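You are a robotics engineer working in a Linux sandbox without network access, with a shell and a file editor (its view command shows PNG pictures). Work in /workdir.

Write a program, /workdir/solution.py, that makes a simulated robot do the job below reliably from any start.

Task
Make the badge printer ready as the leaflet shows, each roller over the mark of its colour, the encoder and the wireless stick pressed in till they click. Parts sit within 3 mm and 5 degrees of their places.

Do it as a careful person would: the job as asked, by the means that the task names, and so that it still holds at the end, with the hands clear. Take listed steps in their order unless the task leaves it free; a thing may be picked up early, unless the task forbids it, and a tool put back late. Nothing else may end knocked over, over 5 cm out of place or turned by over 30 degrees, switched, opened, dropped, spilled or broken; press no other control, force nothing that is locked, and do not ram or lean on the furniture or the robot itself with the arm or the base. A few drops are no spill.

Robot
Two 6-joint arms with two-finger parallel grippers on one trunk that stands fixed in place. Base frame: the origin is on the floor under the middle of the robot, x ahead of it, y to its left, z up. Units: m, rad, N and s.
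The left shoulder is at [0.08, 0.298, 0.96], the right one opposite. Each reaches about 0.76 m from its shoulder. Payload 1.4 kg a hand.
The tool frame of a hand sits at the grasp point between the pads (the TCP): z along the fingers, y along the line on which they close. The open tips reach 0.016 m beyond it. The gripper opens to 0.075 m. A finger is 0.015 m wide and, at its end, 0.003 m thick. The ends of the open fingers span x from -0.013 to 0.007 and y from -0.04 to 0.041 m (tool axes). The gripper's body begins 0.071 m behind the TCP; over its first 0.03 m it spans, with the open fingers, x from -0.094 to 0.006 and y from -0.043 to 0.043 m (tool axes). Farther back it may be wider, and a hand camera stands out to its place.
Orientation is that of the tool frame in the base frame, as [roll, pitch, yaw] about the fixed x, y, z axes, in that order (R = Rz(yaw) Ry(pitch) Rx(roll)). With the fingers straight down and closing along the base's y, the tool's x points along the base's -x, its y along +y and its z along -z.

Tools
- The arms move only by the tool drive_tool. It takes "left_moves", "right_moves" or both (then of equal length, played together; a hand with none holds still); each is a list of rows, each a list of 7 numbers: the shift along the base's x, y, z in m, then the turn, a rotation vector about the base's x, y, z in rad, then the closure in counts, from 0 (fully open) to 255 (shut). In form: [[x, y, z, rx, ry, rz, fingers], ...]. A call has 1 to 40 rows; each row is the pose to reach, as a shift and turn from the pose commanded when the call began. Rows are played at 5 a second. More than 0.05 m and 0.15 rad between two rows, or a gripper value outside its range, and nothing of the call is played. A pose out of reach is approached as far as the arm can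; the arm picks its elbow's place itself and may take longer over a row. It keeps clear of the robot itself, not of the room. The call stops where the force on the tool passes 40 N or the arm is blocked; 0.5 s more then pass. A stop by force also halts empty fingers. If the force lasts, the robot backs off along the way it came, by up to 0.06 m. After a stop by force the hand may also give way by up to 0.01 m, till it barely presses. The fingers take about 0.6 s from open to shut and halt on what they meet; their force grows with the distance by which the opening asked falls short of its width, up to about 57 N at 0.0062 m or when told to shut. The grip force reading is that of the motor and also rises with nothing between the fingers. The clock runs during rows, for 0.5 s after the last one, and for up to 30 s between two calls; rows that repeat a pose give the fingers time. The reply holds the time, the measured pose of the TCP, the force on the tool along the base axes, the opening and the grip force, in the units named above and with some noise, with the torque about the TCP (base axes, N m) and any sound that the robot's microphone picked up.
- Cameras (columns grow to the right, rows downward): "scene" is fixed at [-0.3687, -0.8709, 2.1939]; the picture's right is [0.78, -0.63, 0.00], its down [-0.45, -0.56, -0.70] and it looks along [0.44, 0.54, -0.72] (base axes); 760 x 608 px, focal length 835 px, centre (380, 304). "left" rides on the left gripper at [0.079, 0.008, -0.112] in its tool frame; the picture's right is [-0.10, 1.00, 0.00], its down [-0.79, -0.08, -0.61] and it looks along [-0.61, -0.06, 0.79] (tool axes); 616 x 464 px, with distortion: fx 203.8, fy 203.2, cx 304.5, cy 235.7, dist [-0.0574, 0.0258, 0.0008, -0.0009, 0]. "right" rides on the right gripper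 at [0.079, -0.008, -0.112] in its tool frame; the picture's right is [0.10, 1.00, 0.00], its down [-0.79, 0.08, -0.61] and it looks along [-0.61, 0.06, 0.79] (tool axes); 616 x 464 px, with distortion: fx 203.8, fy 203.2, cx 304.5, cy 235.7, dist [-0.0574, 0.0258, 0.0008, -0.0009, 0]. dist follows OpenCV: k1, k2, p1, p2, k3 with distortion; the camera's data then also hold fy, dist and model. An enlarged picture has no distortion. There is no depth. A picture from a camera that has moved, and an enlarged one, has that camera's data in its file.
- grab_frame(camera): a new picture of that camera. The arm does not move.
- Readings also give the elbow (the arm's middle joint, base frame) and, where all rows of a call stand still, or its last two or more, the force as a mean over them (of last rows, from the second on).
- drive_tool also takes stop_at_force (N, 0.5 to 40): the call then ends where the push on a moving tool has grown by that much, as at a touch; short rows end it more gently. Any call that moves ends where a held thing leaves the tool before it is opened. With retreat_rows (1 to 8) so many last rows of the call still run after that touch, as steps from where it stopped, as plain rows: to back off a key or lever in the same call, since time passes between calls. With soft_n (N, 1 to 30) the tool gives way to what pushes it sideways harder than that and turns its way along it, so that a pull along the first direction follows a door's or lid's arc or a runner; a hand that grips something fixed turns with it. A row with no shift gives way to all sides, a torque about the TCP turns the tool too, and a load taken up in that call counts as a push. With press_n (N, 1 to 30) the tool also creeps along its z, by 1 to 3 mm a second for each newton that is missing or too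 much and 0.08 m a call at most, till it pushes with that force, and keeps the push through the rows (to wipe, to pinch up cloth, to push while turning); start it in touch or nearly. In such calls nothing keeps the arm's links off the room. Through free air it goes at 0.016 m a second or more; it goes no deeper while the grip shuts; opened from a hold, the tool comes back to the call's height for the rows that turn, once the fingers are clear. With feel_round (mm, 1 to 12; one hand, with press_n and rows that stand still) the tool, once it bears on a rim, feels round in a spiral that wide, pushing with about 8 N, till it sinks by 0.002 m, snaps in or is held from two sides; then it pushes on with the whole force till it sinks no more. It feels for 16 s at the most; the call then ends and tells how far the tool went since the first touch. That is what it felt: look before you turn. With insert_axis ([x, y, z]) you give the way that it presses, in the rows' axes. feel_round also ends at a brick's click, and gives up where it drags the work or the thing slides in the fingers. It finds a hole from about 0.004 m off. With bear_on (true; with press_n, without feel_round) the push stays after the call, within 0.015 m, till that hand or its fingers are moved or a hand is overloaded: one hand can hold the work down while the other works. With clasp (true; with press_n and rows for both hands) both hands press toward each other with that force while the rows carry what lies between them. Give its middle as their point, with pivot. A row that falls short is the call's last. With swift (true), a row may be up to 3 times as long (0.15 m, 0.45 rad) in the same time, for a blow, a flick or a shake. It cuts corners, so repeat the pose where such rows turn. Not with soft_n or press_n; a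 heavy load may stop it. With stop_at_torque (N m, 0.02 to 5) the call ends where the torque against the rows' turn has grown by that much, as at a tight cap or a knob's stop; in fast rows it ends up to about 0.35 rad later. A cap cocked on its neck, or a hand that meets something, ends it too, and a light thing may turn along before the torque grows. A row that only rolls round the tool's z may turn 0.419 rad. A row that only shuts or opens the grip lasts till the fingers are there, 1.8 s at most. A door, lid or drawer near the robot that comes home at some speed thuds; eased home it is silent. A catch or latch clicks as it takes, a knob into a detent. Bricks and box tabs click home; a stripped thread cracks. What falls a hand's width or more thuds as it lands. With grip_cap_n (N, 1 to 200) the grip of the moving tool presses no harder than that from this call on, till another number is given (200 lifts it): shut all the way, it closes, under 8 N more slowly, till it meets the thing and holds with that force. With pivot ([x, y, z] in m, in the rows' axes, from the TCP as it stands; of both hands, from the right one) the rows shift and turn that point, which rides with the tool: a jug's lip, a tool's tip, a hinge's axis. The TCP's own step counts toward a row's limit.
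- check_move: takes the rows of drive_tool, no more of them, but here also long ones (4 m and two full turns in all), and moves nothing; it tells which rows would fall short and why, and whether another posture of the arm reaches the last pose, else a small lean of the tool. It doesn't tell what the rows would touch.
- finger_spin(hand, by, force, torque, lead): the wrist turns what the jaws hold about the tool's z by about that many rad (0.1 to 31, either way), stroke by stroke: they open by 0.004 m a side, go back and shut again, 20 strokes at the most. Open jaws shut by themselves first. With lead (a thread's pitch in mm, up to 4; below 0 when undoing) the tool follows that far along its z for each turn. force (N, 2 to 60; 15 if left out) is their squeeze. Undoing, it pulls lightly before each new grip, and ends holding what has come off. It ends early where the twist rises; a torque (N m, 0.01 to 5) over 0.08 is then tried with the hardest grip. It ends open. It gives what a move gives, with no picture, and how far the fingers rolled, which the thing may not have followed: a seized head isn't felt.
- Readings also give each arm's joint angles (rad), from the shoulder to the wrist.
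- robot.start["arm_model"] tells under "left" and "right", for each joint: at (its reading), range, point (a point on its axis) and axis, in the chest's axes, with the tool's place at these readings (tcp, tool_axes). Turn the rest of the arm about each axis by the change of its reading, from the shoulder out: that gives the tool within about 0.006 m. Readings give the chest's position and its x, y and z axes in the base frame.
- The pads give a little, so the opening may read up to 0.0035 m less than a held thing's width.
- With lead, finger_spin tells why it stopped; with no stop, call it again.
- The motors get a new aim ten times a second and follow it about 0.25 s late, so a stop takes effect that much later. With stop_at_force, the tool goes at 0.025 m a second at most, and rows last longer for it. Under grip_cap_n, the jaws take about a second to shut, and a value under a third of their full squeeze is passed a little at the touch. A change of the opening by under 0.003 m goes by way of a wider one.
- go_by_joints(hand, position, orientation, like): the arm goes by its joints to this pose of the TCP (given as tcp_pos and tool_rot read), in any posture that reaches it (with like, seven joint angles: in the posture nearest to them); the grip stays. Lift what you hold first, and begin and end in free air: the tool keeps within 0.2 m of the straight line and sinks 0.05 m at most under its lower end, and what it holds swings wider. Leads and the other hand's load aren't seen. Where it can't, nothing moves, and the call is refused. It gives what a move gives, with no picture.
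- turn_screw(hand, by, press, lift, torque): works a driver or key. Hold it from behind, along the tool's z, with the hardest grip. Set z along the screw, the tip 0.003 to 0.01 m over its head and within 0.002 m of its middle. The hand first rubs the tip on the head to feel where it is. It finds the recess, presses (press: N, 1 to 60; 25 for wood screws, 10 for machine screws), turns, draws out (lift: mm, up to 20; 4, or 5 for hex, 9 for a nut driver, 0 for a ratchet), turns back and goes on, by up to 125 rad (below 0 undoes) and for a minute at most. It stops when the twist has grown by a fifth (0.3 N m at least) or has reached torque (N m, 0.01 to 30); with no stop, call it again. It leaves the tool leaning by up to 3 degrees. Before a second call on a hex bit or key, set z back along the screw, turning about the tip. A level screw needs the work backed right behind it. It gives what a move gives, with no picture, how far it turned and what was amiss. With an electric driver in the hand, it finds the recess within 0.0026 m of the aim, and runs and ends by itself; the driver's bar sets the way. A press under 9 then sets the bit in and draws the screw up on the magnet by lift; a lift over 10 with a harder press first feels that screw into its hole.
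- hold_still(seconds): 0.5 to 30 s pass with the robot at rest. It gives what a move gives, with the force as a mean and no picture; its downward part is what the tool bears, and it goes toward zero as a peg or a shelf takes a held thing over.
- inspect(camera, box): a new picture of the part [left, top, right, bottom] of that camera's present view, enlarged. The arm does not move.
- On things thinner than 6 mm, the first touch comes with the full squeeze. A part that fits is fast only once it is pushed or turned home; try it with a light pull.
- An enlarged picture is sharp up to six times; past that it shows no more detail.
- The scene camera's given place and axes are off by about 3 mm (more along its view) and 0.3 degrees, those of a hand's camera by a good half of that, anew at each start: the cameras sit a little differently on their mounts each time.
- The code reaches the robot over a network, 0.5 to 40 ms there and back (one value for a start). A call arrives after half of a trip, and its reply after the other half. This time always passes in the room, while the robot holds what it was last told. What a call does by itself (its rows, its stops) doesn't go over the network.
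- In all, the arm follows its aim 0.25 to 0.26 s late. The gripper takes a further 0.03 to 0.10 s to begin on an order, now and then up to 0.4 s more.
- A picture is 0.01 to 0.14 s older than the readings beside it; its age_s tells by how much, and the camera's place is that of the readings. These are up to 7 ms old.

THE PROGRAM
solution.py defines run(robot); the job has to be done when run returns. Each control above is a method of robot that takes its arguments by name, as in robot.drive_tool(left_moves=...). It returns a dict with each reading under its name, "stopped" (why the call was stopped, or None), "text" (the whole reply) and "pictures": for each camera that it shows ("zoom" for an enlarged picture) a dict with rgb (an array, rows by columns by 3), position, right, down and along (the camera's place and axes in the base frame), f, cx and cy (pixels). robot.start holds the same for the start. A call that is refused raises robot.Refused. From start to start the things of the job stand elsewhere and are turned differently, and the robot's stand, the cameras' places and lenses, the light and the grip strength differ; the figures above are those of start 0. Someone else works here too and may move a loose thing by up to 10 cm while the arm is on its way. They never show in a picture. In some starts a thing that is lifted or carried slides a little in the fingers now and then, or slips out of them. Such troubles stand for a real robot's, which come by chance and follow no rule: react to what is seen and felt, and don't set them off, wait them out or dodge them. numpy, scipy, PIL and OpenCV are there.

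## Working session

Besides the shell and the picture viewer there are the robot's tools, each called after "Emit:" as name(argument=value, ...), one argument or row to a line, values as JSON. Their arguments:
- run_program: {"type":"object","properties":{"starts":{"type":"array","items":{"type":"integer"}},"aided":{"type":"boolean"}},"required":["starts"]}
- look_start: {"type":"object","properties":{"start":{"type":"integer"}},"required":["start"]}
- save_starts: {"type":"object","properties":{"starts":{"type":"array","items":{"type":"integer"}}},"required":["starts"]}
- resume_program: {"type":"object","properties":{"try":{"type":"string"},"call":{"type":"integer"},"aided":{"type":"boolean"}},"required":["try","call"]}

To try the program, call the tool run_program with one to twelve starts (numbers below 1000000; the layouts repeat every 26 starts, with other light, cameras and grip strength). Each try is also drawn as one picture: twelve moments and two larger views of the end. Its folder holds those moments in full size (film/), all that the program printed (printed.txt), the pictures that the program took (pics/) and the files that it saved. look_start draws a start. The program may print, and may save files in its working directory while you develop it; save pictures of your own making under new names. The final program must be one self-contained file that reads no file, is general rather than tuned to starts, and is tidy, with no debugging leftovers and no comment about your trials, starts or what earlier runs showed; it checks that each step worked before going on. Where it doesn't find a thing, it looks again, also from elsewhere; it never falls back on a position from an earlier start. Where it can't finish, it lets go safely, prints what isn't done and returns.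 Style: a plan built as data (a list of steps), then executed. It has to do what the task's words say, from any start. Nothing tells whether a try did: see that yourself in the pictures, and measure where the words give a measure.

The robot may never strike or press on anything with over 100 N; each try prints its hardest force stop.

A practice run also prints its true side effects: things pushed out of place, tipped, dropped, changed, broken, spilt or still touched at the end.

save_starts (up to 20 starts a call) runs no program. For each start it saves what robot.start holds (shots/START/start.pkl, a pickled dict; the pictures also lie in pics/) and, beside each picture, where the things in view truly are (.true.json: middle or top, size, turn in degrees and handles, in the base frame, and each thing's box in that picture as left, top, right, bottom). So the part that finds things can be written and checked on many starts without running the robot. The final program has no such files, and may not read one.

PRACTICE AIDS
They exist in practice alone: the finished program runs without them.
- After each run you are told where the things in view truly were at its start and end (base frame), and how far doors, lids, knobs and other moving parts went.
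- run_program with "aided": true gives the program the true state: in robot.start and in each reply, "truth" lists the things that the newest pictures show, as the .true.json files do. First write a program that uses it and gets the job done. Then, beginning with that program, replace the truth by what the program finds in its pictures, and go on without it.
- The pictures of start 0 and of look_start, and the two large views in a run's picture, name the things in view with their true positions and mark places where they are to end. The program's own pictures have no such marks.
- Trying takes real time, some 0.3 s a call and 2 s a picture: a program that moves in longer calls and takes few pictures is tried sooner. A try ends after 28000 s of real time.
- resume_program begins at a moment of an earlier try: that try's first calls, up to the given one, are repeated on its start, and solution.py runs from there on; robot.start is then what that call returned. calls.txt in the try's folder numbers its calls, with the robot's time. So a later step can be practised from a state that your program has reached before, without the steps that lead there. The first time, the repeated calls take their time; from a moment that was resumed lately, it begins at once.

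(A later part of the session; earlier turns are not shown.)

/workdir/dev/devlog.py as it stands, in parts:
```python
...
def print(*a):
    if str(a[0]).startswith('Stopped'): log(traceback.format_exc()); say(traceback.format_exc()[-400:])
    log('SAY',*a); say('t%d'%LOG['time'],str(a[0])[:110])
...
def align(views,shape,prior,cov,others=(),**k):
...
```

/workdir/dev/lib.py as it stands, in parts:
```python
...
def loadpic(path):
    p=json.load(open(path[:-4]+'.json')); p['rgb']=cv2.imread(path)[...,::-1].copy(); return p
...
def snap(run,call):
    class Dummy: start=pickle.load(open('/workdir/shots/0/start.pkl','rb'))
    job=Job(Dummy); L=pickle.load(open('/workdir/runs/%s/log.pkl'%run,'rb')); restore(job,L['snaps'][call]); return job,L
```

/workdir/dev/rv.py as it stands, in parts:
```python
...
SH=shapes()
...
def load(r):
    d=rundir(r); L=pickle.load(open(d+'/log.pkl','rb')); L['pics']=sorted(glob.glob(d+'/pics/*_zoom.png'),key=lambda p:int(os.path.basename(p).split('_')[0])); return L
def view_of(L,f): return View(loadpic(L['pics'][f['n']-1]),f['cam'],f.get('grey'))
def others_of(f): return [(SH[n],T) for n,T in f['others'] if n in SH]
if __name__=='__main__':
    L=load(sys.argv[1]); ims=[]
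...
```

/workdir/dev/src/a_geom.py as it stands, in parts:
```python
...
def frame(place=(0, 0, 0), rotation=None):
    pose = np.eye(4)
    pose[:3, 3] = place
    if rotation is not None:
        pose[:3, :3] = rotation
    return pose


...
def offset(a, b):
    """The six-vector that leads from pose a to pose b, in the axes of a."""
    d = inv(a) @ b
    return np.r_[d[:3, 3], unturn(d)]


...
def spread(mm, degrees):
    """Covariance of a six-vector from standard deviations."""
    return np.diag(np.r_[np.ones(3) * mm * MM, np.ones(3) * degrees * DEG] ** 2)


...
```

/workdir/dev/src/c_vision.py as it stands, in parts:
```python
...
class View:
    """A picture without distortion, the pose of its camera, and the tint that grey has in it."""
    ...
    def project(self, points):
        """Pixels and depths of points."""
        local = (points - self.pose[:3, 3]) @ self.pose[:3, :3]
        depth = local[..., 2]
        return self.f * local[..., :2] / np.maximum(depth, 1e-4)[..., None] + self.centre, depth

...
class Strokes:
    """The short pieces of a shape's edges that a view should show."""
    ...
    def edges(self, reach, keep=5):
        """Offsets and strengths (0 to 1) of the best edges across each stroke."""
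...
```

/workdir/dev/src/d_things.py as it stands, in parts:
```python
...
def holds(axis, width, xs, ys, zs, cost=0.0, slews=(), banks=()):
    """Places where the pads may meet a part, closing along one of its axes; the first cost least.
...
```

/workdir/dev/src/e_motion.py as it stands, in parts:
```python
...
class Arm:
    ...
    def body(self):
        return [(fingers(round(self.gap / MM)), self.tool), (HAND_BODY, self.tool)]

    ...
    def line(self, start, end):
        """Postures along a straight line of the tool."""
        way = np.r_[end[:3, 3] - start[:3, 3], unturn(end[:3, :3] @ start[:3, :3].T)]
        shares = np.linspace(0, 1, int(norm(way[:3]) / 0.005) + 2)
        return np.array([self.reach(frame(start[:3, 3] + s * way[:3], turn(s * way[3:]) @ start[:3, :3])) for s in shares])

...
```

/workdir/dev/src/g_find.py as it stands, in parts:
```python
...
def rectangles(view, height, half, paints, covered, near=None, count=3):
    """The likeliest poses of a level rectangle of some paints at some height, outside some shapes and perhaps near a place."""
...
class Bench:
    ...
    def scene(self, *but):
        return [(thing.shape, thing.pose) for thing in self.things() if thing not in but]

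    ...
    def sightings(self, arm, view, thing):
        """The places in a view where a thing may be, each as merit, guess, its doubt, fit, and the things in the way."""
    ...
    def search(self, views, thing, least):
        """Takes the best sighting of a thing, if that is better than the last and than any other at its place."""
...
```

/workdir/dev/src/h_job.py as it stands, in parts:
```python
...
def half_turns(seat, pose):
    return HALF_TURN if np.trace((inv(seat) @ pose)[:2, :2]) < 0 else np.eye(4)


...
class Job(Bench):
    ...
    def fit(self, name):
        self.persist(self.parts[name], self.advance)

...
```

```bash
cd /workdir/dev; sed -n 1,75p ../runs/046_start112/log.txt | cut -c1-200 | grep -av "pic[0-9]* ? "; grep -a "ROUND\|SAY" ../runs/046_start112/log.txt | sed -n 1,24p | cut -c1-200
```

```text
    pic2 75 q0.80 n70 d[-1.7 0.1 -0.1 0.0 0.0 -0.0] sd[2.4 2.4 2.4 0.1 0.1 0.1]
  fingers 0.0 -> 0.0
    pic4 75 q0.68 n60 d[-0.8 -0.5 0.0 0.0 0.0 0.0] sd[2.4 2.4 2.4 0.1 0.1 0.1]
  fingers 0.0 -> 0.0
    pic5 WIDE q0.62 n401 d[-9.0 -3.8 13.9 -2.0 -0.7 4.2] sd[32.3 31.1 21.6 2.4 3.3 3.7]
    pic5 hood q0.77 n33 d[0.5 0.3 -0.9 -0.1 -0.0 -0.1] sd[0.7 0.4 0.8 0.2 0.2 0.3]
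    pic8 hood q0.13 n0 d[0.1 -0.0 0.0 -0.0 -0.0 -0.0] sd[1.0 0.9 0.9 0.2 0.2 0.3]
    pic8 hood q0.98 n5 d[2.1 -4.2 -5.1 -0.4 0.1 -0.2] sd[7.6 5.7 7.5 0.6 0.6 0.7]
    pic8 card stack q0.62 n14 d[0.1 -0.1 -0.1 0.0 0.0 -0.3] sd[1.4 1.2 1.1 0.2 0.2 1.6]
ROUND [5, 6, 7, 8] prin1.00 leaf0.62 hood0.70 stac0.51 catc0.63
  r p28 dq[3.0 -9.0 13.9 15.0 -6.9 11.0] miss[-0.1 -0.5 0.7 -0.6 -0.0 -0.1] mm[-0.2 -0.7 -0.5] gap0.0 t48 c15 
  l p28 dq[4.4 -8.4 12.9 15.3 -2.6 3.7] miss[-0.1 -0.2 0.0 -0.0 0.0 0.1] mm[0.0 -0.6 0.8] gap0.0 t51 c16 
    pic9 printer q0.67 n340 d[-1.3 1.7 -1.4 0.4 0.1 -0.1] sd[2.4 4.3 2.6 0.4 0.3 0.4]
    pic10 printer q0.50 n27 d[0.0 0.0 0.1 0.0 0.0 -0.0] sd[0.4 0.4 0.4 0.1 0.2 0.1]
    pic10 printer q0.49 n27 d[-0.3 0.2 0.9 0.1 0.0 0.1] sd[5.2 4.9 4.6 0.6 0.6 0.6]
    pic12 printer q0.67 n336 d[-3.8 -4.0 -3.3 -0.6 -0.1 0.5] sd[2.8 4.4 2.9 0.4 0.3 0.4]
    pic9 hood q0.72 n14 d[-0.6 0.1 -0.8 -0.1 0.1 0.1] sd[0.8 0.8 0.9 0.2 0.2 0.3]
    pic10 hood q0.80 n30 d[0.1 -0.2 -0.6 -0.0 0.0 -0.0] sd[0.7 0.7 0.8 0.2 0.2 0.3]
    pic12 hood q0.14 n3 d[-0.6 0.1 -1.0 -0.1 0.1 0.0] sd[0.9 0.7 0.8 0.2 0.2 0.3]
    pic12 hood q0.79 n19 d[1.2 -2.8 -4.5 -0.2 0.2 -0.2] sd[7.2 6.3 7.8 0.6 0.6 0.7]
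    pic11 card stack q0.35 n1 d[-0.1 -0.2 0.3 -0.0 -0.0 0.0] sd[4.5 2.2 4.3 0.4 0.4 1.2]
    pic11 card stack q0.47 n1 d[1.7 3.1 -1.4 0.2 0.0 0.2] sd[6.8 6.3 7.1 0.7 0.7 1.3]
    pic12 card stack q0.28 n1 d[0.4 0.1 -0.1 -0.0 -0.0 0.0] sd[4.5 2.2 4.3 0.4 0.4 1.2]
    pic12 card stack q0.40 n1 d[2.2 3.0 -0.6 0.2 -0.1 0.1] sd[6.8 6.3 7.1 0.7 0.7 1.3]
    pic9 catcher q0.10 n4 d[0.2 -0.9 -0.2 0.0 -0.0 0.1] sd[0.9 1.2 1.1 0.2 0.2 0.4]
    pic9 catcher q0.55 n25 d[4.9 -1.8 -8.3 0.0 -0.6 0.2] sd[5.4 8.5 8.5 0.6 0.6 0.7]
    pic11 catcher q0.69 n42 d[3.2 -1.6 -3.1 0.1 -0.1 0.1] sd[2.8 4.3 4.0 0.5 0.3 0.5]
    pic12 roller rest q0.67 n56 d[-2.3 -0.0 0.7 -0.0 0.1 0.1] sd[2.8 3.2 1.8 0.3 0.3 0.4]
    pic9 ribbon cassette q0.68 n40 d[-0.0 -0.0 -0.1 0.1 -0.0 -0.0] sd[0.3 0.4 0.8 0.3 0.2 0.2]
    pic12 stick stand q0.82 n31 d[-0.0 -0.1 -0.0 0.0 -0.0 -0.2] sd[0.9 1.5 1.4 0.2 0.3 1.6]
    pic9 hopper q0.72 n46 d[-0.4 -0.3 0.1 0.1 0.0 -0.2] sd[0.9 1.2 0.8 0.2 0.2 0.5]
    pic11 hopper q0.74 n58 d[0.1 0.0 0.0 -0.0 0.0 0.1] sd[0.5 0.7 1.0 0.2 0.2 0.3]
    pic10 encoder q0.62 n6 d[-0.0 -0.1 -0.0 -0.0 0.0 -0.1] sd[1.2 0.8 0.8 0.1 0.3 4.3]
    pic9 hopper lid q0.61 n7 d[0.2 0.0 -0.4 -0.1 -0.0 0.0] sd[0.8 0.7 1.0 0.2 0.2 0.6]
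ROUND [9, 10, 11, 12] prin1.00 leaf0.62 rest0.66 stan0.74 enco0.44 cass0.63 hood0.73 hopp0.71 stac0.51 weig0.67 lid0.54 catc0.64
  r p28 dq[-6.8 27.8 -24.8 -18.4 4.2 -98.8] miss[0.2 0.0 0.5 -0.3 0.0 -0.0] mm[-0.6 1.4 -2.6] gap0.0 t70 c21 
  l p28 dq[-24.8 27.0 -22.6 -19.8 -7.2 66.1] miss[0.2 -0.2 0.8 -0.1 0.2 0.2] mm[-2.3 1.3 -3.2] gap0.0 t74 c22 
    pic13 printer q0.61 n279 d[-0.7 -1.2 4.5 -0.1 -0.0 0.0] sd[2.5 3.2 2.4 0.4 0.4 0.4]
    pic16 printer q0.24 n1 d[0.1 -0.5 -0.5 -0.0 -0.0 -0.0] sd[3.1 2.9 2.9 0.3 0.4 0.4]
    pic16 printer q0.75 n4 d[2.6 -4.5 -4.2 -0.4 -0.2 -0.1] sd[6.6 5.3 6.0 0.7 0.7 0.7]
    pic13 roller rest q0.32 n22 d[-0.4 3.8 -1.4 0.1 -0.2 -0.2] sd[0.9 1.3 0.9 0.2 0.2 0.3]
    pic13 roller rest q0.58 n43 d[2.0 2.0 -5.0 0.3 -0.2 0.0] sd[4.7 4.9 4.5 0.6 0.6 0.7]
    pic13 hood q0.70 n26 d[-0.1 -1.1 -3.3 -0.0 0.9 -0.1] sd[1.8 1.9 3.2 0.5 0.4 0.4]
    pic16 card weight q0.51 n14 d[-1.8 -2.9 -1.3 -0.4 0.1 -0.1] sd[2.9 2.4 2.4 0.4 0.4 0.8]
    pic16 card weight q0.55 n15 d[-1.6 -2.5 -3.1 -0.4 0.2 -0.1] sd[5.6 4.9 4.8 0.7 0.7 1.0]
    pic16 hopper q0.57 n68 d[-0.5 0.2 -3.7 0.0 0.2 -0.2] sd[0.8 1.2 2.1 0.3 0.3 0.4]
    pic15 card stack q0.60 n15 d[2.0 0.4 1.2 -0.1 -0.1 0.1] sd[1.3 1.3 1.4 0.3 0.2 1.2]
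    pic16 card stack q0.58 n10 d[0.4 -0.0 -0.0 0.0 0.0 -0.1] sd[0.9 0.6 1.1 0.3 0.2 0.8]
    pic15 catcher q0.82 n20 d[-0.2 0.5 -0.3 0.0 -0.1 -0.2] sd[0.5 0.7 0.9 0.2 0.3 0.3]
    pic16 catcher q0.68 n70 d[-0.1 -0.0 -0.2 0.0 -0.0 0.0] sd[0.3 0.4 0.9 0.2 0.3 0.3]
    pic16 card stack q0.62 n11 d[0.1 -0.1 -0.1 0.0 0.0 -0.0] sd[0.8 0.6 0.9 0.2 0.2 1.0]
ROUND [13, 14, 15, 16] prin1.00 leaf0.62 rest0.66 stan0.74 enco0.44 cass0.63 hood0.73 hopp0.71 stac0.60 weig0.67 lid0.54 catc0.71
  r p28 dq[-28.4 -20.6 22.5 0.6 -9.1 73.9] miss[0.0 -0.3 0.1 0.1 0.2 0.0] mm[-1.0 -0.1 0.9] gap0.0 t83 c27 
  l p28 dq[-6.4 -5.8 0.7 6.7 2.2 -86.9] miss[0.1 -0.1 0.2 0.1 -0.0 -0.2] mm[-0.9 1.0 -0.3] gap0.0 t87 c28 
    pic17 printer q0.66 n541 d[-1.5 -3.6 1.7 -0.1 -0.0 0.0] sd[2.2 2.5 1.5 0.4 0.3 0.3]
    pic18 printer q0.59 n279 d[-0.1 0.1 0.2 0.1 -0.0 -0.0] sd[0.3 0.3 0.3 0.1 0.1 0.1]
    pic20 printer q0.33 n3 d[-1.8 -0.6 -2.0 -0.1 0.1 0.1] sd[3.9 3.1 4.3 0.4 0.4 0.3]
    pic20 printer q0.35 n3 d[-2.7 -1.1 -1.7 -0.2 0.1 0.1] sd[8.2 5.5 7.9 0.7 0.7 0.7]
    pic18 hood q0.71 n46 d[0.5 -1.5 -2.5 -0.2 0.1 -0.0] sd[0.6 0.5 0.7 0.2 0.2 0.2]
    pic17 hopper q0.19 n17 d[1.6 -1.9 -0.8 0.0 -0.1 0.1] sd[0.7 0.9 0.7 0.2 0.2 0.2]
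    pic17 hopper q0.69 n62 d[2.1 -1.8 -8.0 0.3 -0.4 0.3] sd[4.8 5.7 5.3 0.6 0.6 0.6]
    pic20 hopper q0.70 n103 d[-0.7 -0.3 -4.0 0.1 0.2 -0.0] sd[2.7 3.1 2.6 0.4 0.4 0.4]
    pic17 card stack q0.59 n3 d[0.3 0.2 0.6 -0.1 -0.1 0.1] sd[1.1 1.9 1.8 0.3 0.4 0.8]
    pic20 card stack q0.81 n18 d[-0.1 -0.1 -0.2 0.0 0.0 -0.1] sd[1.0 1.0 1.2 0.2 0.2 0.8]
    pic17 catcher q0.73 n47 d[0.3 0.0 0.8 -0.1 0.1 0.0] sd[1.5 0.9 1.3 0.4 0.3 0.3]
    pic19 catcher q0.46 n6 d[0.0 -0.0 -0.0 -0.0 0.0 0.0] sd[0.5 0.5 0.7 0.2 0.2 0.2]
    pic19 catcher q0.43 n5 d[0.1 1.3 -1.0 0.1 0.0 0.1] sd[4.7 4.6 4.0 0.6 0.6 0.6]
    pic20 catcher q0.73 n57 d[-0.1 -0.1 0.3 -0.0 0.1 0.1] sd[0.4 0.5 0.7 0.2 0.2 0.2]
ROUND [17, 18, 19, 20] prin1.00 leaf0.62 rest0.66 stan0.74 enco0.44 cass0.63 hood0.73 hopp0.71 stac0.70 weig0.67 lid0.54 catc0.71
  l p28 dq[42.5 6.9 -10.7 5.4 7.1 16.2] miss[-0.2 -0.1 0.3 -0.3 0.1 0.3] mm[1.0 -1.0 -0.7] gap0.0 t95 c33 
  r p28 dq[43.8 20.3 -31.4 12.3 7.9 17.2] miss[-0.0 0.1 0.1 -0.1 -0.2 0.0] mm[-0.2 0.4 -1.2] gap0.0 t99 c34 
    pic21 printer q0.55 n114 d[-1.4 1.6 1.4 0.1 -0.1 -0.1] sd[2.9 2.5 2.6 0.4 0.3 0.3]
    pic23 printer q0.65 n69 d[-1.1 -0.5 1.7 0.0 0.1 -0.1] sd[2.7 2.4 2.2 0.3 0.3 0.3]
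    pic24 printer q0.70 n456 d[-1.1 -0.1 1.3 0.1 0.1 0.1] sd[0.9 0.4 1.0 0.2 0.2 0.2]
    pic24 roller rest q0.70 n61 d[1.8 -0.6 -1.1 0.0 -0.1 -0.0] sd[0.7 0.9 0.7 0.2 0.2 0.2]
ROUND [5, 6, 7, 8] prin1.00 leaf0.62 hood0.70 stac0.51 catc0.63
ROUND [9, 10, 11, 12] prin1.00 leaf0.62 rest0.66 stan0.74 enco0.44 cass0.63 hood0.73 hopp0.71 stac0.51 weig0.67 lid0.54 catc0.64
ROUND [13, 14, 15, 16] prin1.00 leaf0.62 rest0.66 stan0.74 enco0.44 cass0.63 hood0.73 hopp0.71 stac0.60 weig0.67 lid0.54 catc0.71
ROUND [17, 18, 19, 20] prin1.00 leaf0.62 rest0.66 stan0.74 enco0.44 cass0.63 hood0.73 hopp0.71 stac0.70 weig0.67 lid0.54 catc0.71
ROUND [21, 22, 23, 24] prin1.00 leaf0.62 rest0.67 stan0.74 enco0.66 cass0.63 hood0.73 hopp0.77 stac0.70 weig0.67 lid0.54 catc0.72
SAY feed roller: it slipped out of the fingers
ROUND [38, 39, 40, 41] prin1.00 leaf0.62 rest0.45 stan0.45 enco0.45 cass0.45 hood0.81 hopp0.61 stac0.65 weig0.45 lid0.45 catc0.69
ROUND [42, 43, 44, 45] prin1.00 leaf0.62 rest0.66 stan0.74 enco0.46 cass0.63 hood0.81 hopp0.71 stac0.65 weig0.71 lid0.57 catc0.69
ROUND [46, 47, 48, 49] prin1.00 leaf0.62 rest0.66 stan0.74 enco0.46 cass0.63 hood0.81 hopp0.71 stac0.68 weig0.71 lid0.57 catc0.70
ROUND [50, 51, 52, 53] prin1.00 leaf0.62 rest0.66 stan0.74 enco0.46 cass0.63 hood0.81 hopp0.71 stac0.68 weig0.71 lid0.57 catc0.70
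ROUND [54, 55, 56, 57] prin1.00 leaf0.62 rest0.69 stan0.74 enco0.60 cass0.63 hood0.83 hopp0.74 stac0.72 weig0.71 lid0.57 catc0.72
ROUND [58, 59, 60, 61] prin1.00 leaf0.62 rest0.69 stan0.76 enco0.65 cass0.63 hood0.83 hopp0.74 stac0.72 weig0.71 lid0.81 catc0.72
ROUND [62, 63, 64, 65] prin1.00 leaf0.62 rest0.71 stan0.76 roll0.37 enco0.70 cass0.66 hood0.83 hopp0.74 stac0.72 weig0.81 lid0.81 catc0.72
ROUND [66, 67, 68, 69] prin1.00 leaf0.62 rest0.71 stan0.76 roll0.37 enco0.70 cass0.66 hood0.87 hopp0.74 stac0.72 weig0.81 lid0.81 catc0.72
ROUND [70, 71, 72, 73] prin1.00 leaf0.62 rest0.71 stan0.76 roll0.37 enco0.70 cass0.66 hood0.87 hopp0.74 stac0.72 weig0.81 lid0.81 catc0.72
SAY feed roller: it is not where it was
ROUND [76, 77, 78, 79] prin1.00 leaf0.62 rest0.45 stan0.45 enco0.45 cass0.45 hood0.86 hopp0.62 stac0.68 weig0.45 lid0.45 catc0.70
ROUND [80, 81, 82, 83] prin1.00 leaf0.62 rest0.67 stan0.66 enco0.45 cass0.64 hood0.86 hopp0.70 stac0.68 weig0.64 lid0.58 catc0.70
ROUND [84, 85, 86, 87] prin1.00 leaf0.62 rest0.67 stan0.66 enco0.45 cass0.64 hood0.86 hopp0.70 stac0.68 weig0.64 lid0.58 catc0.76
ROUND [88, 89, 90, 91] prin1.00 leaf0.62 rest0.67 stan0.66 enco0.45 cass0.64 hood0.86 hopp0.70 stac0.68 weig0.64 lid0.58 catc0.76
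ROUND [92, 93, 94, 95] prin1.00 leaf0.62 rest0.70 stan0.68 enco0.65 cass0.64 hood0.86 hopp0.74 stac0.73 weig0.64 lid0.58 catc0.76
ROUND [96, 97, 98, 99] prin1.00 leaf0.62 rest0.70 stan0.68 enco0.65 cass0.64 hood0.86 hopp0.76 stac0.73 weig0.65 lid0.76 catc0.76
ROUND [100, 101, 102, 103] prin1.00 leaf0.62 rest0.72 stan0.76 roll0.37 enco0.69 cass0.69 hood0.86 hopp0.76 stac0.73 weig0.78 lid0.76 catc0.76
ROUND [104, 105, 106, 107] prin1.00 leaf0.62 rest0.72 stan0.76 roll0.37 enco0.69 cass0.69 hood0.87 hopp0.76 stac0.73 weig0.78 lid0.76 catc0.76
```

```bash
cd /workdir/dev; cat > slips.py <<'EOF'
import re,glob
for d in sorted(glob.glob('/workdir/runs/0[34]*')):
    try: lines=open(d+'/log.txt',errors='ignore').read().split('\n')
    except: continue
    for i,l in enumerate(lines):
        if l.startswith('SAY') and 'slipped' in l:
            j=max(k for k in range(i) if lines[k].startswith('  fingers 0.0'))
            mv=[k for k in lines[j:i] if re.match(r'  [lr] p',k)]
            print(d[-12:],l[4:22],'moves since grip',len(mv),[k.split()[1] for k in mv][:6],'REL' in ''.join(mv))
EOF
python slips.py; cat > t112.py <<'EOF'
from rv import *
L=load('046_start112'); c=sorted(L['snaps'])[-1]; print(sorted(L['snaps']))
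EOF
python t112.py;  grep -an "slipped" -B12 ../runs/046_start112/log.txt | cut -c1-200; python rv.py 046_start112 42r 54r 62r 37r
```

```text
/031_start23 card stack: it sli moves since grip 136 ['p8', 'p28', 'p8', 'p5', 'p5', 'p5'] True
/031_start23 card stack: it sli moves since grip 0 [] False
/031_start23 card stack: it sli moves since grip 0 [] False
/038_start31 card stack: it sli moves since grip 0 [] False
/038_start38 card weight: it sl moves since grip 1 ['p8'] False
/039_start48 hopper: it slipped moves since grip 1 ['p8'] False
040_start171 card stack: it sli moves since grip 1 ['p8'] False
040_start219 card weight: it sl moves since grip 1 ['p8'] False
/043_start52 hopper: it slipped moves since grip 0 [] False
/043_start52 catcher: it slippe moves since grip 0 [] False
/043_start53 card weight: it sl moves since grip 1 ['p8'] False
/043_start54 hood: it slipped o moves since grip 1 ['p8'] False
/043_start54 hood: it slipped o moves since grip 1 ['p8'] False
/043_start83 hopper: it slipped moves since grip 1 ['p8'] False
/043_start83 catcher: it slippe moves since grip 0 [] False
/043_start90 card stack: it sli moves since grip 1 ['p8'] False
046_start100 catcher: it slippe moves since grip 0 [] False
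046_start101 catcher: it slippe moves since grip 1 ['p8'] False
046_start107 card weight: it sl moves since grip 1 ['p8'] False
046_start110 card stack: it sli moves since grip 1 ['p8'] False
046_start110 card stack: it sli moves since grip 1 ['p8'] False
046_start110 card stack: it sli moves since grip 1 ['p8'] False
046_start112 feed roller: it sl moves since grip 0 [] False
[38, 53, 68, 137, 195, 253, 311, 369, 427, 485, 543, 601]
134-    pic35 roller rest q0.55 n166 d[-0.0 0.0 -3.6 -0.3 0.2 -0.2] sd[4.6 4.1 3.8 0.7 0.7 0.7]
135-    pic35 feed roller q0.39 n17 d[-0.1 0.4 -0.1 0.0 0.0 0.0] sd[1.0 1.0 0.4 0.2 0.2 1.0]
136-    pic36 roller rest q0.66 n96 d[-0.1 0.1 0.0 0.0 0.0 0.0] sd[0.2 0.2 0.3 0.2 0.2 0.1]
137-  l p8 dq[-0.1 5.9 3.0 -8.8 0.0 -0.0] miss[-0.0 0.0 0.1 -0.1 -0.1 -0.1] mm[-0.7 0.3 -0.5] gap40.0 t195 c73 
138-    pic37 roller rest q0.52 n179 d[-1.4 0.5 -0.3 -0.0 0.2 0.2] sd[0.9 0.9 0.7 0.2 0.2 0.2]
139-    pic37 roller rest q0.53 n180 d[-1.5 0.5 -0.3 -0.0 0.2 0.2] sd[3.7 3.6 3.6 0.6 0.6 0.6]
140-    pic37 feed roller q0.42 n21 d[0.1 0.1 -0.1 0.0 0.0 0.0] sd[0.4 0.3 0.4 0.2 0.2 0.3]
141-  l p8 dq[0.1 3.8 1.3 -5.0 0.0 0.0] miss[-0.1 -0.2 0.2 0.2 -0.1 -0.1] mm[-2.1 0.2 0.1] gap40.0 t198 c75 
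142-  l p5 dq[0.0 0.0 0.0 -0.5 0.0 0.2] miss[-0.1 0.0 -0.0 0.3 0.0 0.1] mm[-1.4 -0.3 -0.1] gap40.0 t199 c76 
143-  l p5 dq[0.0 0.0 0.0 -0.3 -0.2 -0.2] miss[0.1 -0.0 0.0 0.1 -0.0 -0.1] mm[-0.7 0.7 0.1] gap40.0 t201 c77 
144-  fingers 0.0 -> 20.2
145-   !! ['stopped in row 12 (left hand): the held thing left the tool; the commanded pose is now the measured one']
146:SAY feed roller: it slipped out of the fingers
```

View /workdir/dev/ov.png

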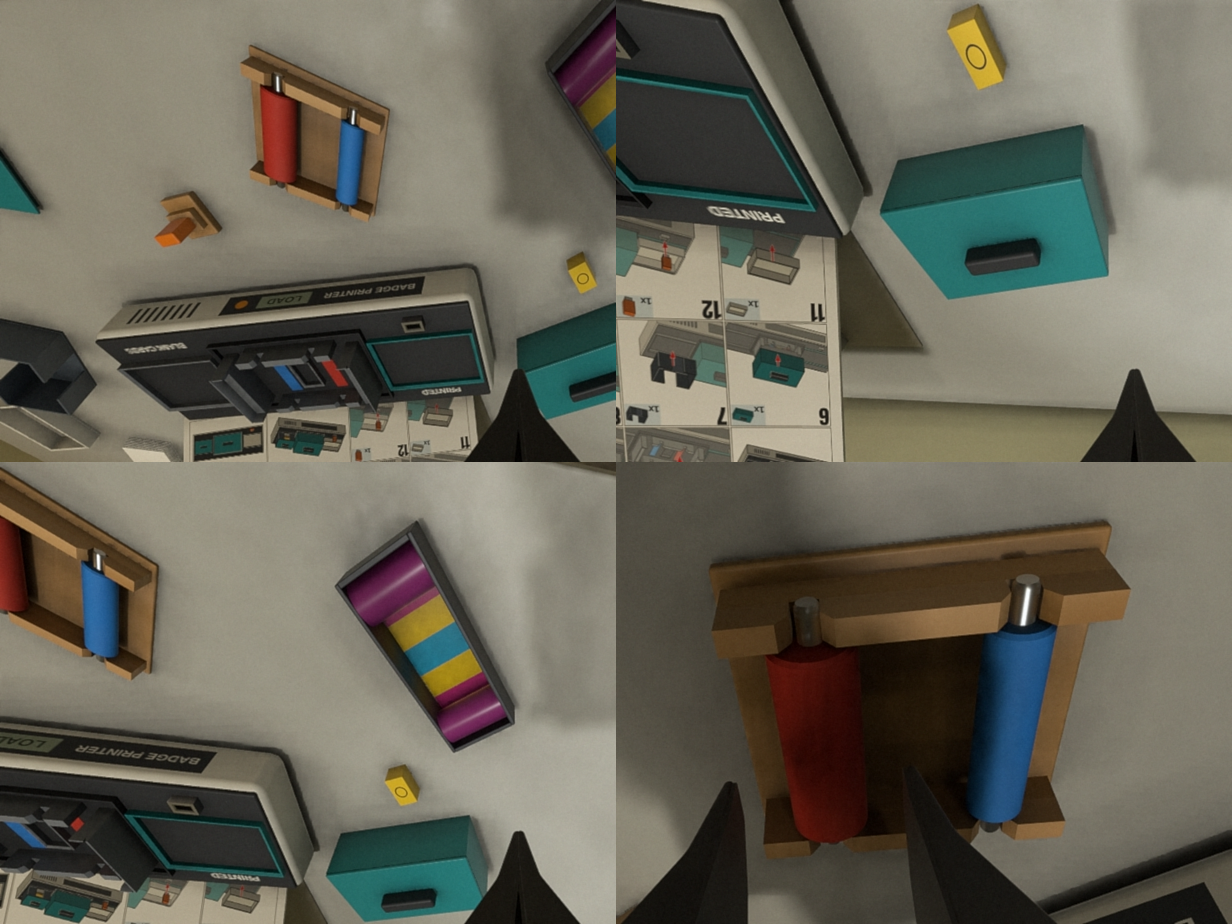

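```bash
cd /workdir/dev; cat > t112.py <<'EOF'
from rv import *
job,L=snap('046_start112',137); part=job.parts['feed roller']; print(part.fell_at,part.pose[:3,3],part.merit)
rest=job.holders[0]
for R in L['rounds'][5:12]:
  for vv in R['views']:
    arm=[a for a in job.arms if a.name==vv['arm']][0]; arm.tool=vv['tool']; arm.gap=0
    for t in job.stock:
        if t.name in R['poses']: t.pose=R['poses'][t.name]
    v=View(loadpic(L['pics'][vv['n']-1]),vv['cam'],vv['grey']); part.pose=None
    home=rest.pose@frame((0,-.024,.017))
    if not v.holds(v.project(home[None,:3,3])[0],20).all(): continue
    out=[(round(m,2),round(fit.quality,2),int(fit.count),(offset(home,fit.pose@half_turns(home,fit.pose))*[1000,1000,1000,57,57,57]).round().astype(int).tolist()) for m,g,u,fit,r in job.sightings(arm,v,part)]
    f=align([v],part.shape,home,spread(2,2),job.scene(part)+arm.body())
    print(vv['n'],'home q%.2f n%d'%(f.quality,f.count),sorted(out)[::-1][:3], [round(s,2) for s,p in rectangles(v,.757,np.array([.028,.011]),('red',),[],part.fell_at)])
EOF
python t112.py
```

```text
[0.34 0.25 0.79] [0.32 0.18 0.81] 0.37198061554753514Traceback (most recent call last):
  File "/workdir/dev/t112.py", line 9, in <module>
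    v=View(loadpic(L['pics'][vv['n']-1]),vv['cam'],vv['grey']); part.pose=None
                   ~^^^^^^^^
KeyError: 'pics'
```

```bash
cd /workdir/dev; sed -i "s/^rest=job.holders\[0\]/rest=job.holders[0]; L=load('046_start112')/" t112.py; python t112.py
```

```text
[0.34 0.25 0.79] [0.32 0.18 0.81] 0.37198061554753514
42 home q0.35 n6 [(np.float64(0.31), np.float64(0.44), 7, [4, -7, -5, 0, 0, 0]), (np.float64(0.26), np.float64(0.43), 9, [-1, -5, 2, 2, -3, 1]), (np.float64(0.25), np.float64(0.39), 11, [-20, 14, 55, 0, -8, 2])] [0.8, 0.27, 0.18]
58 home q0.17 n4 [(np.float64(0.16), np.float64(0.29), 7, [-3, -2, 5, 1, -3, 0]), (np.float64(0.15), np.float64(0.25), 5, [-1, -2, -5, 0, 0, 0]), (np.float64(0.12), np.float64(0.25), 8, [-22, -5, 59, 5, -1, -1])] [0.5, 0.17, 0.08]
59 home q0.25 n5 [(np.float64(0.18), np.float64(0.31), 7, [-3, -3, 5, -2, -2, 0]), (np.float64(0.17), np.float64(0.27), 5, [-1, -2, -5, 0, 0, 0]), (np.float64(0.16), np.float64(0.3), 10, [-11, -5, 54, 2, -4, -1])] [0.53, 0.17]
65 home q0.43 n8 [(np.float64(0.38), np.float64(0.58), 13, [16, -60, 62, 1, 1, -1]), (np.float64(0.31), np.float64(0.43), 7, [2, 4, -3, 0, 0, -1]), (np.float64(0.27), np.float64(0.46), 8, [3, -2, 3, 0, 0, -1])] [0.77, 0.35, 0.3]
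```

```bash
cd /workdir/dev; cat > strokeq.py <<'EOF'
from rv import *
def show(v,shape,pose,others,size=620):
    s=Strokes(v,shape,pose,others); pl,st=s.edges(4,4); seen=(st*np.exp(-.5*(pl/.8)**2)).sum(1)
    c=(s.at.min(0)+s.at.max(0))/2; h=np.ptp(s.at,axis=0).max()*.65; k=size/2/h
    im=cv2.warpAffine(np.clip(v.rgb[...,::-1]*1.5,0,255).astype(np.uint8),np.array([[k,0,size/2-k*c[0]],[0,k,size/2-k*c[1]]]),(size,size),flags=cv2.INTER_CUBIC)
    for p,t,l,q in zip(s.at,s.tangent,s.length,seen):
        a,b=[((p+g*t*l*.35-c)*k+size/2)*16 for g in (1,-1)]
        cv2.line(im,tuple(int(x) for x in a),tuple(int(x) for x in b),(255*int(q<.3),int(255*min(q*1.3,1)),255*int(q<.3)),1,cv2.LINE_AA,4)
    return im
if __name__=='__main__':
    L=load('046_start112'); ims=[]
    f=[f for f in L['fits'] if f['n']==37 and f['name']=='feed roller'][-1]; ims.append(show(view_of(L,f),SH['feed roller'],f['pose'],others_of(f)))
    R=L['rounds'][6]; vv=R['views'][0]; v=View(loadpic(L['pics'][vv['n']-1]),vv['cam'],vv['grey']); home=R['poses']['roller rest']@frame((0,-.024,.017)); o=[(SH['roller rest'],R['poses']['roller rest'])]
    f=align([v],SH['feed roller'],home,spread(2,2),o); print(f.quality); ims.append(show(v,SH['feed roller'],f.pose,o))
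    cv2.imwrite('ov.png',np.hstack(ims))
EOF
python strokeq.py
```

```text
0.3459116108342282
```

View /workdir/dev/ov.png

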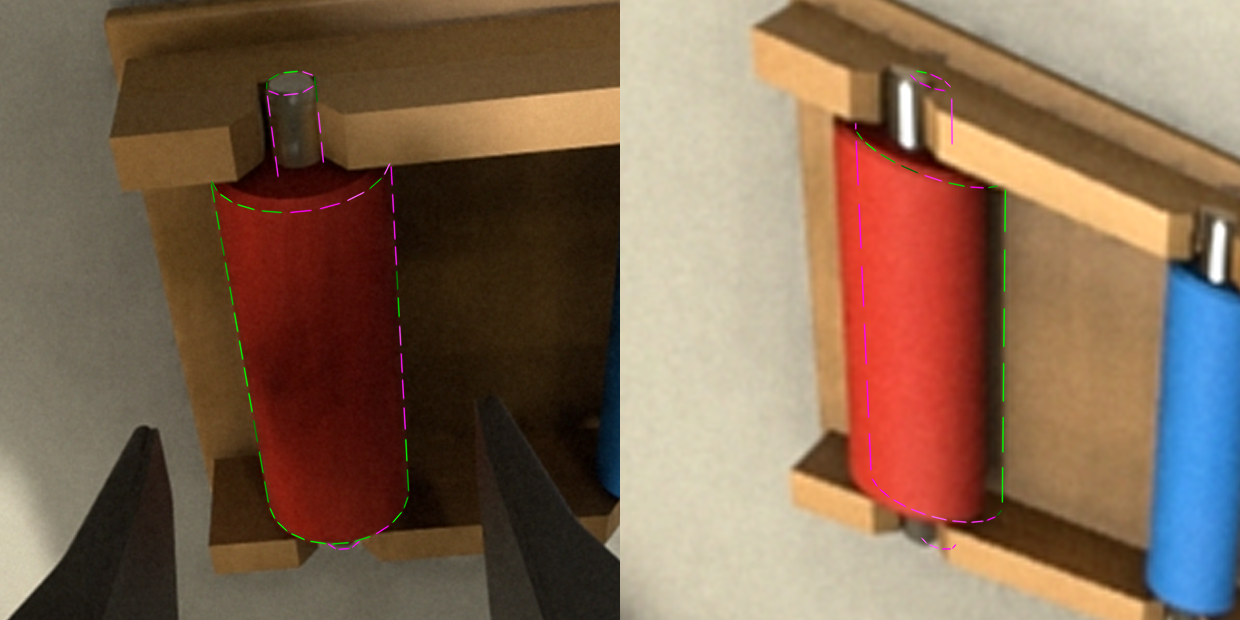

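```bash
cd /workdir/dev; python - <<'EOF'
import re
for r in ('043_start90','039_start193','046_start107','044_start76'):
    lines=open('/workdir/runs/%s/log.txt'%r,errors='ignore').read().split('\n'); k=0; plan=''
    for l in lines:
        if l.startswith(('PLAN','SHOVE')): plan=l
        m=re.search(r'miss\[(.*?)\]',l)
        if m and max(abs(float(x)) for x in m[1].split())>3:
            if plan: print(r,plan[:150]); plan=''
            k+=1
            if k<7: print(l[:150])
EOF
cat src/f_shove.py
```

```text
043_start90 PLAN card stack right cost6.3 w54 gap 62 tilt35u q[  33   47   92   31   34 -107] -> tilt35u q[  4  67  25  86 -34  95] to [581.5 -104.6 844.5]  c281 
  r p8 dq[-0.8 5.4 0.4 -6.8 -0.0 -1.4] miss[1.8 -2.7 -0.1 4.2 4.1 1.3] mm[-5.9 3.0 24.8] gap61.4 t784 c284 
  r p5 dq[-1.5 3.2 0.0 -4.2 -3.1 -1.0] miss[1.8 -2.7 -0.0 4.0 4.3 1.1] mm[-5.1 3.3 25.9] gap61.6 t787 c286 
  r p5 dq[-1.6 3.0 0.0 -4.1 -3.6 -0.9] miss[1.7 -2.8 0.1 3.8 4.1 0.9] mm[-5.0 3.1 25.6] gap61.4 t790 c287 
  r p5 dq[-1.7 2.8 0.0 -4.0 -3.8 -0.9] miss[1.8 -2.5 -0.2 4.0 4.4 1.1] mm[-4.8 3.0 25.4] gap61.4 t793 c288 
  r p5 dq[-1.7 2.7 0.0 -3.9 -4.1 -0.9] miss[1.8 -2.5 -0.0 3.7 4.7 0.7] mm[-4.7 2.8 25.3] gap61.4 t796 c289 
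  r p8 dq[-2.6 4.6 -0.1 -5.9 -7.3 -1.4] miss[2.8 -4.0 0.0 5.6 8.2 1.4] mm[-5.6 2.8 42.3] gap61.0 t799 c290 
039_start193 SHOVE encoder left top from [694.3 310.3 49.7] to [706.8 379.1 48.9] at [0.0 2.5 20.0] tilt36 [  -1.   70.   34.   53.  -27. -107.] c26 18s
  l p8 dq[0.6 3.3 1.2 -5.2 -0.4 0.0] miss[-0.4 -2.1 -0.8 3.5 0.4 0.1] mm[-3.3 -6.0 19.6] gap0.0 t111 c34 
  l p5 dq[0.0 2.2 0.0 -2.2 -2.1 -0.9] miss[-0.0 -1.6 -1.4 3.5 1.9 0.8] mm[-2.5 -5.7 17.5] gap0.0 t122 c39 
  l p8 dq[0.3 0.7 4.7 -7.0 -0.9 -0.6] miss[-0.3 -2.5 -0.8 3.9 1.0 0.6] mm[-3.1 -6.6 23.4] gap0.0 t125 c40 
  l p5 dq[0.0 2.8 0.0 -2.8 -2.0 -1.0] miss[-0.1 -2.5 -0.6 3.2 1.5 0.9] mm[-2.0 -5.4 22.9] gap0.0 t127 c41 
  l p5 dq[0.6 0.0 5.9 -7.6 0.0 0.0] miss[-0.4 -2.1 -1.3 3.3 0.6 0.1] mm[0.4 -6.6 23.5] gap0.0 t131 c42 
  l p5 dq[0.0 2.8 0.0 -2.5 -1.8 -0.7] miss[-0.1 -2.5 -0.7 3.2 1.4 0.4] mm[-1.0 -5.3 23.5] gap0.0 t134 c43 
039_start193 SHOVE encoder left top from [699.1 313.8 49.6] to [711.9 382.6 48.4] at [-6.0 0.0 20.0] tilt36 [  -1.   71.   33.   54.  -27. -107.] c49 21s
046_start107 PLAN card stack right cost4.7 w54 gap 72 tilt15u q[ 26  52  69  71   4 -20] -> tilt16u q[ 13  59  30  79 -14 102] to [575.2 -100.9 843.4]  c182 178.7s
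  r p5 dq[0.0 0.8 -2.5 0.0 0.2 0.0] miss[-0.0 2.8 -4.9 -0.4 -0.1 -0.1] mm[11.6 2.5 -1.9] gap53.5 t464 c209 REL[13.8 3.2 55.8 0.5 -6.2 0.1]
044_start76 PLAN card stack left cost5.0 w54 gap 72 tilt45d q[-55  33 112 -11 -20 -16] -> tilt45d q[-9 59 31 77 43 80] to [569.0 103.1 843.1]  c205 99.4s
  l p5 dq[0.0 0.6 -0.8 0.0 0.0 -0.7] miss[0.0 2.2 -3.6 1.7 0.0 0.3] mm[2.1 0.0 -3.4] gap53.6 t509 c233 REL[-3.8 0.2 51.7 -0.0 -2.3 179.9]


# ---------------------------------------------------------------- shoving what no grasp reaches

STAND_OFF, INSET, FRICTION, DRAG = 0.008, 0.0065, 0.35, 4.0
EASY, HARD, FAR, SAFE_BEND = 3.5, 12.0, 0.67, 25 * DEG
# Up to the first lean the pads touch a part's top; beyond it the smooth backs of the fingers do, which often skid.
DRAG_LEANS = np.radians([44.5, 71])
FINGER_EDGES = np.array([(np.interp(z, FINGER[:, 0], FINGER[:, k]), side * np.interp(z, FINGER[:, 0], FINGER[:, 4]), z)
                         for z in range(-30, 17, 2) for k in (1, 2) for side in (1, -1)]) * MM
LEANINGS = np.array([hand_rotation(*np.radians(angles))
                     for angles in product(range(-45, 46, 15), range(0, 71, 2), (-113, -95, -65, -30, 0, 30, 65, 95, 113))])


def can_take(part, pose, grasps, arms, obstacles, bound, bend=SAFE_BEND):
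    """Whether a part can be taken at a pose for less than some cost, and with the elbow bent by some angle."""
    for arm in arms:
        station = Station(arm, part, grasps, pose, obstacles, True)
        costs = np.where(arm.joints_for(station.tools)[:, 2] > bend, grasps.costs + station.costs, np.inf)
        order = np.argsort(costs)[:np.sum(costs < bound)]
        for chosen in np.split(order, (20, 200)):
            station.examine(chosen)
            if np.any(grasps.costs[chosen] + station.costs[chosen] < bound):
                return True
    return False


def footprint(part):
    """The half widths of a part as it lies."""
    return carry(part.stance(), part.shape.corners).max(0) * (1, 1, 0)


class Shove:
    """A straight stroke of the shut fingers, whose tips press on a part's top or reach down its side.

    It is given in level axes and kept in the part's own."""

    def __init__(self, part, point, way, depth=0.0, risk=0.0):
        stance, start = part.stance(), -unit(way) * STAND_OFF if depth else UP * 0.003
        poses, lever = [np.eye(4)], point * (1, 1, 0)
        hindrance = norm(footprint(part)) * (1 if depth else 1 + 0.12 * DRAG / part.weight)
        for _ in range(6):
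            step = way @ poses[-1][:3, :3] / 6
            twist = np.cross(lever, step) / (lever @ lever + hindrance ** 2)
            poses.append(poses[-1] @ nudge(np.r_[step - np.cross(twist, lever), twist]))
        self.point, self.way, self.start = carry(inv(stance), point), way @ stance[:3, :3], start @ stance[:3, :3]
        self.poses, self.depth, self.risk = inv(stance) @ poses @ stance, depth, risk

    @classmethod
    def of(cls, part):
        """Drags that do not tip a part, and pushes where its sides are high enough."""
        def height(point):
            return max(1 - cast([(part.shape, part.stance())], point + UP, -UP[None])[0][0], 0)

        half, axes, found = footprint(part), np.eye(3), []
        points = [axes[half.argmax()] * share * half.max() for share in (0.4, -0.4)]
        points += [(half - INSET) * (x, y, 0) for x, y in product((0, 1, -1), repeat=2)]
        for point, way in product(points, spin(2, np.arange(12) * np.pi / 6)[:, :3, 0]):
            bearing = point * DRAG / (DRAG + part.weight) + 1.6 * FRICTION * height(point) * way
            if height(point) and np.all(np.abs(bearing)[:2] < half[:2]):
                risk = np.sum((0.006 / (half - np.abs(point))[:2]) ** 3)
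                found += [cls(part, point + UP * height(point), length * way, 0.0, risk) for length in (0.03, 0.07)]
        for axis, side, share in product((0, 1), (1, -1), (0, 0.7, -0.7)):
            point = axes[axis] * side * half[axis] + axes[1 - axis] * share * half[1 - axis]
            top = height(point * 0.98)
            if top > 0.015:
                found.append(cls(part, point + UP * 0.008, -side * axes[axis] * min(1.5 * half.max(), 0.04), top - 0.008))
        return found

    def best_tool(self, part, pose, arms, obstacles, lean):
        """The cost, the arm and the pose of its tool, in the part's axes, that suit the stroke best."""
        at, before, way = carry(pose, self.point), pose[:3, :3] @ self.start, pose[:3, :3] @ self.way
        leanings, options = LEANINGS if self.depth else LEANINGS[-LEANINGS[:, 2, 2] > np.cos(lean)], []
        for arm in arms:
            outward = at - arm.shoulder[:3, 3]
            tools = np.tile(np.eye(4), (len(leanings), 1, 1))
            tools[:, :3, :3] = turn(UP * np.arctan2(outward[1], outward[0])) @ leanings
            points = carry_each(tools, FINGER_EDGES)
            lowest = points[..., 2].min(1)
            heights = points[..., 2] - lowest[:, None]
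            lead = np.where(heights < self.depth, points @ unit(way), -1) if self.depth else -heights
            touching = lead > lead.max(1)[:, None] - MM
            tools[:, :3, 3] = at - np.c_[np.sum(points * touching[..., None], 1)[:, :2] / touching.sum(1)[:, None], lowest]
            costs = np.maximum(*(awkwardness(arm, frame(shift) @ tools, LIFT) for shift in (before, way)))
            level = heights[:, FINGER_EDGES[:, 2] < -0.009].min(1) < 0.006
            costs[tools[:, :3, 2] @ unit(way) < -0.3 if self.depth else level] = np.inf
            shares = np.ones(len(tools))
            for shift, own in ((before, [(part.shape, pose)]), (way, []), (way / 2, []), (0 * way, [])):
                fair = np.isfinite(costs) & (shares > 0.1)
                if fair.any():
                    joints = arm.joints_for(frame(shift) @ tools[fair])
                    shares[fair] = np.minimum(shares[fair], arm.room(joints, 0, obstacles + own))
            costs = np.where(shares > 0.1, costs + np.maximum(shares, 0.1) ** -2 - 1, np.inf)
            options.append((costs.min(), arm, inv(pose) @ tools[costs.argmin()]))
        return min(options, key=lambda option: option[0])


def plan_shove(part, arms, things, ground, later, lean):
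    """The first of the fewest and surest shoves that leave a part easy to take among the obstacles of a later time."""
    def strokes(poses, goals):
        turns = np.arcsin(np.minimum(np.abs((poses[:, :3, :3] @ stance[0, :3]) @ (goals[:, :3, :3] @ stance[1, :3]).T), 1))
        return np.hypot(norm(poses[:, None, :3, 3] - goals[:, :3, 3], axis=-1) / 0.04, turns / 0.25).min(1)

    def easy(pose):
        return can_take(part, pose, grasps, arms, later, EASY)

    if np.abs(part.pose[2, :3]).max() < 0.99 or part.bottom(part.pose) > TABLE + 0.004:
        return None
    stance, grasps, shoves = part.stance(), Grasps.of(part), Shove.of(part)
    spots = free_spots(part, things, ground, [stance])
    spots = spots[spots[:, :3, :3] @ stance[0, :3] @ part.pose[:3, :3] @ stance[0, :3] > -0.01]
    goals = np.array(list(islice(filter(easy, spots[np.argsort(strokes(spots, part.pose[None]))[:800]]), 25)))
    if not len(goals) or not shoves:
        return None
    obstacles = [(thing.shape, thing.pose) for thing in things if thing is not part]
    paths, queue, steps, seen = np.array([shove.poses for shove in shoves]), [], [], set()

    def enqueue(rank, *step):
        heappush(queue, (rank, len(steps)))
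        steps.append(step)

    def branch(pose, cost, first):
        ends = pose @ paths[:, -1]
        shares = freedom(part, (pose @ paths).reshape(-1, 4, 4), things, ground, 0.4).reshape(len(paths), -1)
        free = shares[:, 2:].min(1) >= max(shares[0, 0] - 0.1, -0.5)
        beyond = np.clip(distances(ends, arms) - FAR, 0, None) / 0.03
        for k, rest in zip(np.flatnonzero(free), strokes(ends[free], goals)):
            spent = cost + 1 + beyond[k] + shoves[k].risk + (0 if shoves[k].depth else 0.5 * part.skids)
            enqueue(spent + 2 * rest, spent, pose, shoves[k], first, False)

    branch(part.pose, 0, None)
    for _ in range(4000):
        if not queue:
            break
        rank, number = heappop(queue)
        cost, pose, shove, first, tried = steps[number]
        end = pose @ shove.poses[-1]
        cell = tuple(np.round(np.r_[end[:2, 3] / 0.015, heading(end @ inv(stance)) / 0.12]))
        if cell in seen:
            continue
        if not tried:
            effort, arm, tool = shove.best_tool(part, pose, arms, obstacles, lean)
            if np.isfinite(effort):
                enqueue(rank + effort / 4, cost + effort / 4, pose, shove, first or (shove, arm, tool), True)
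        elif easy(end):
            return first
        else:
            seen.add(cell)
            branch(end, cost, first)
    return None
```

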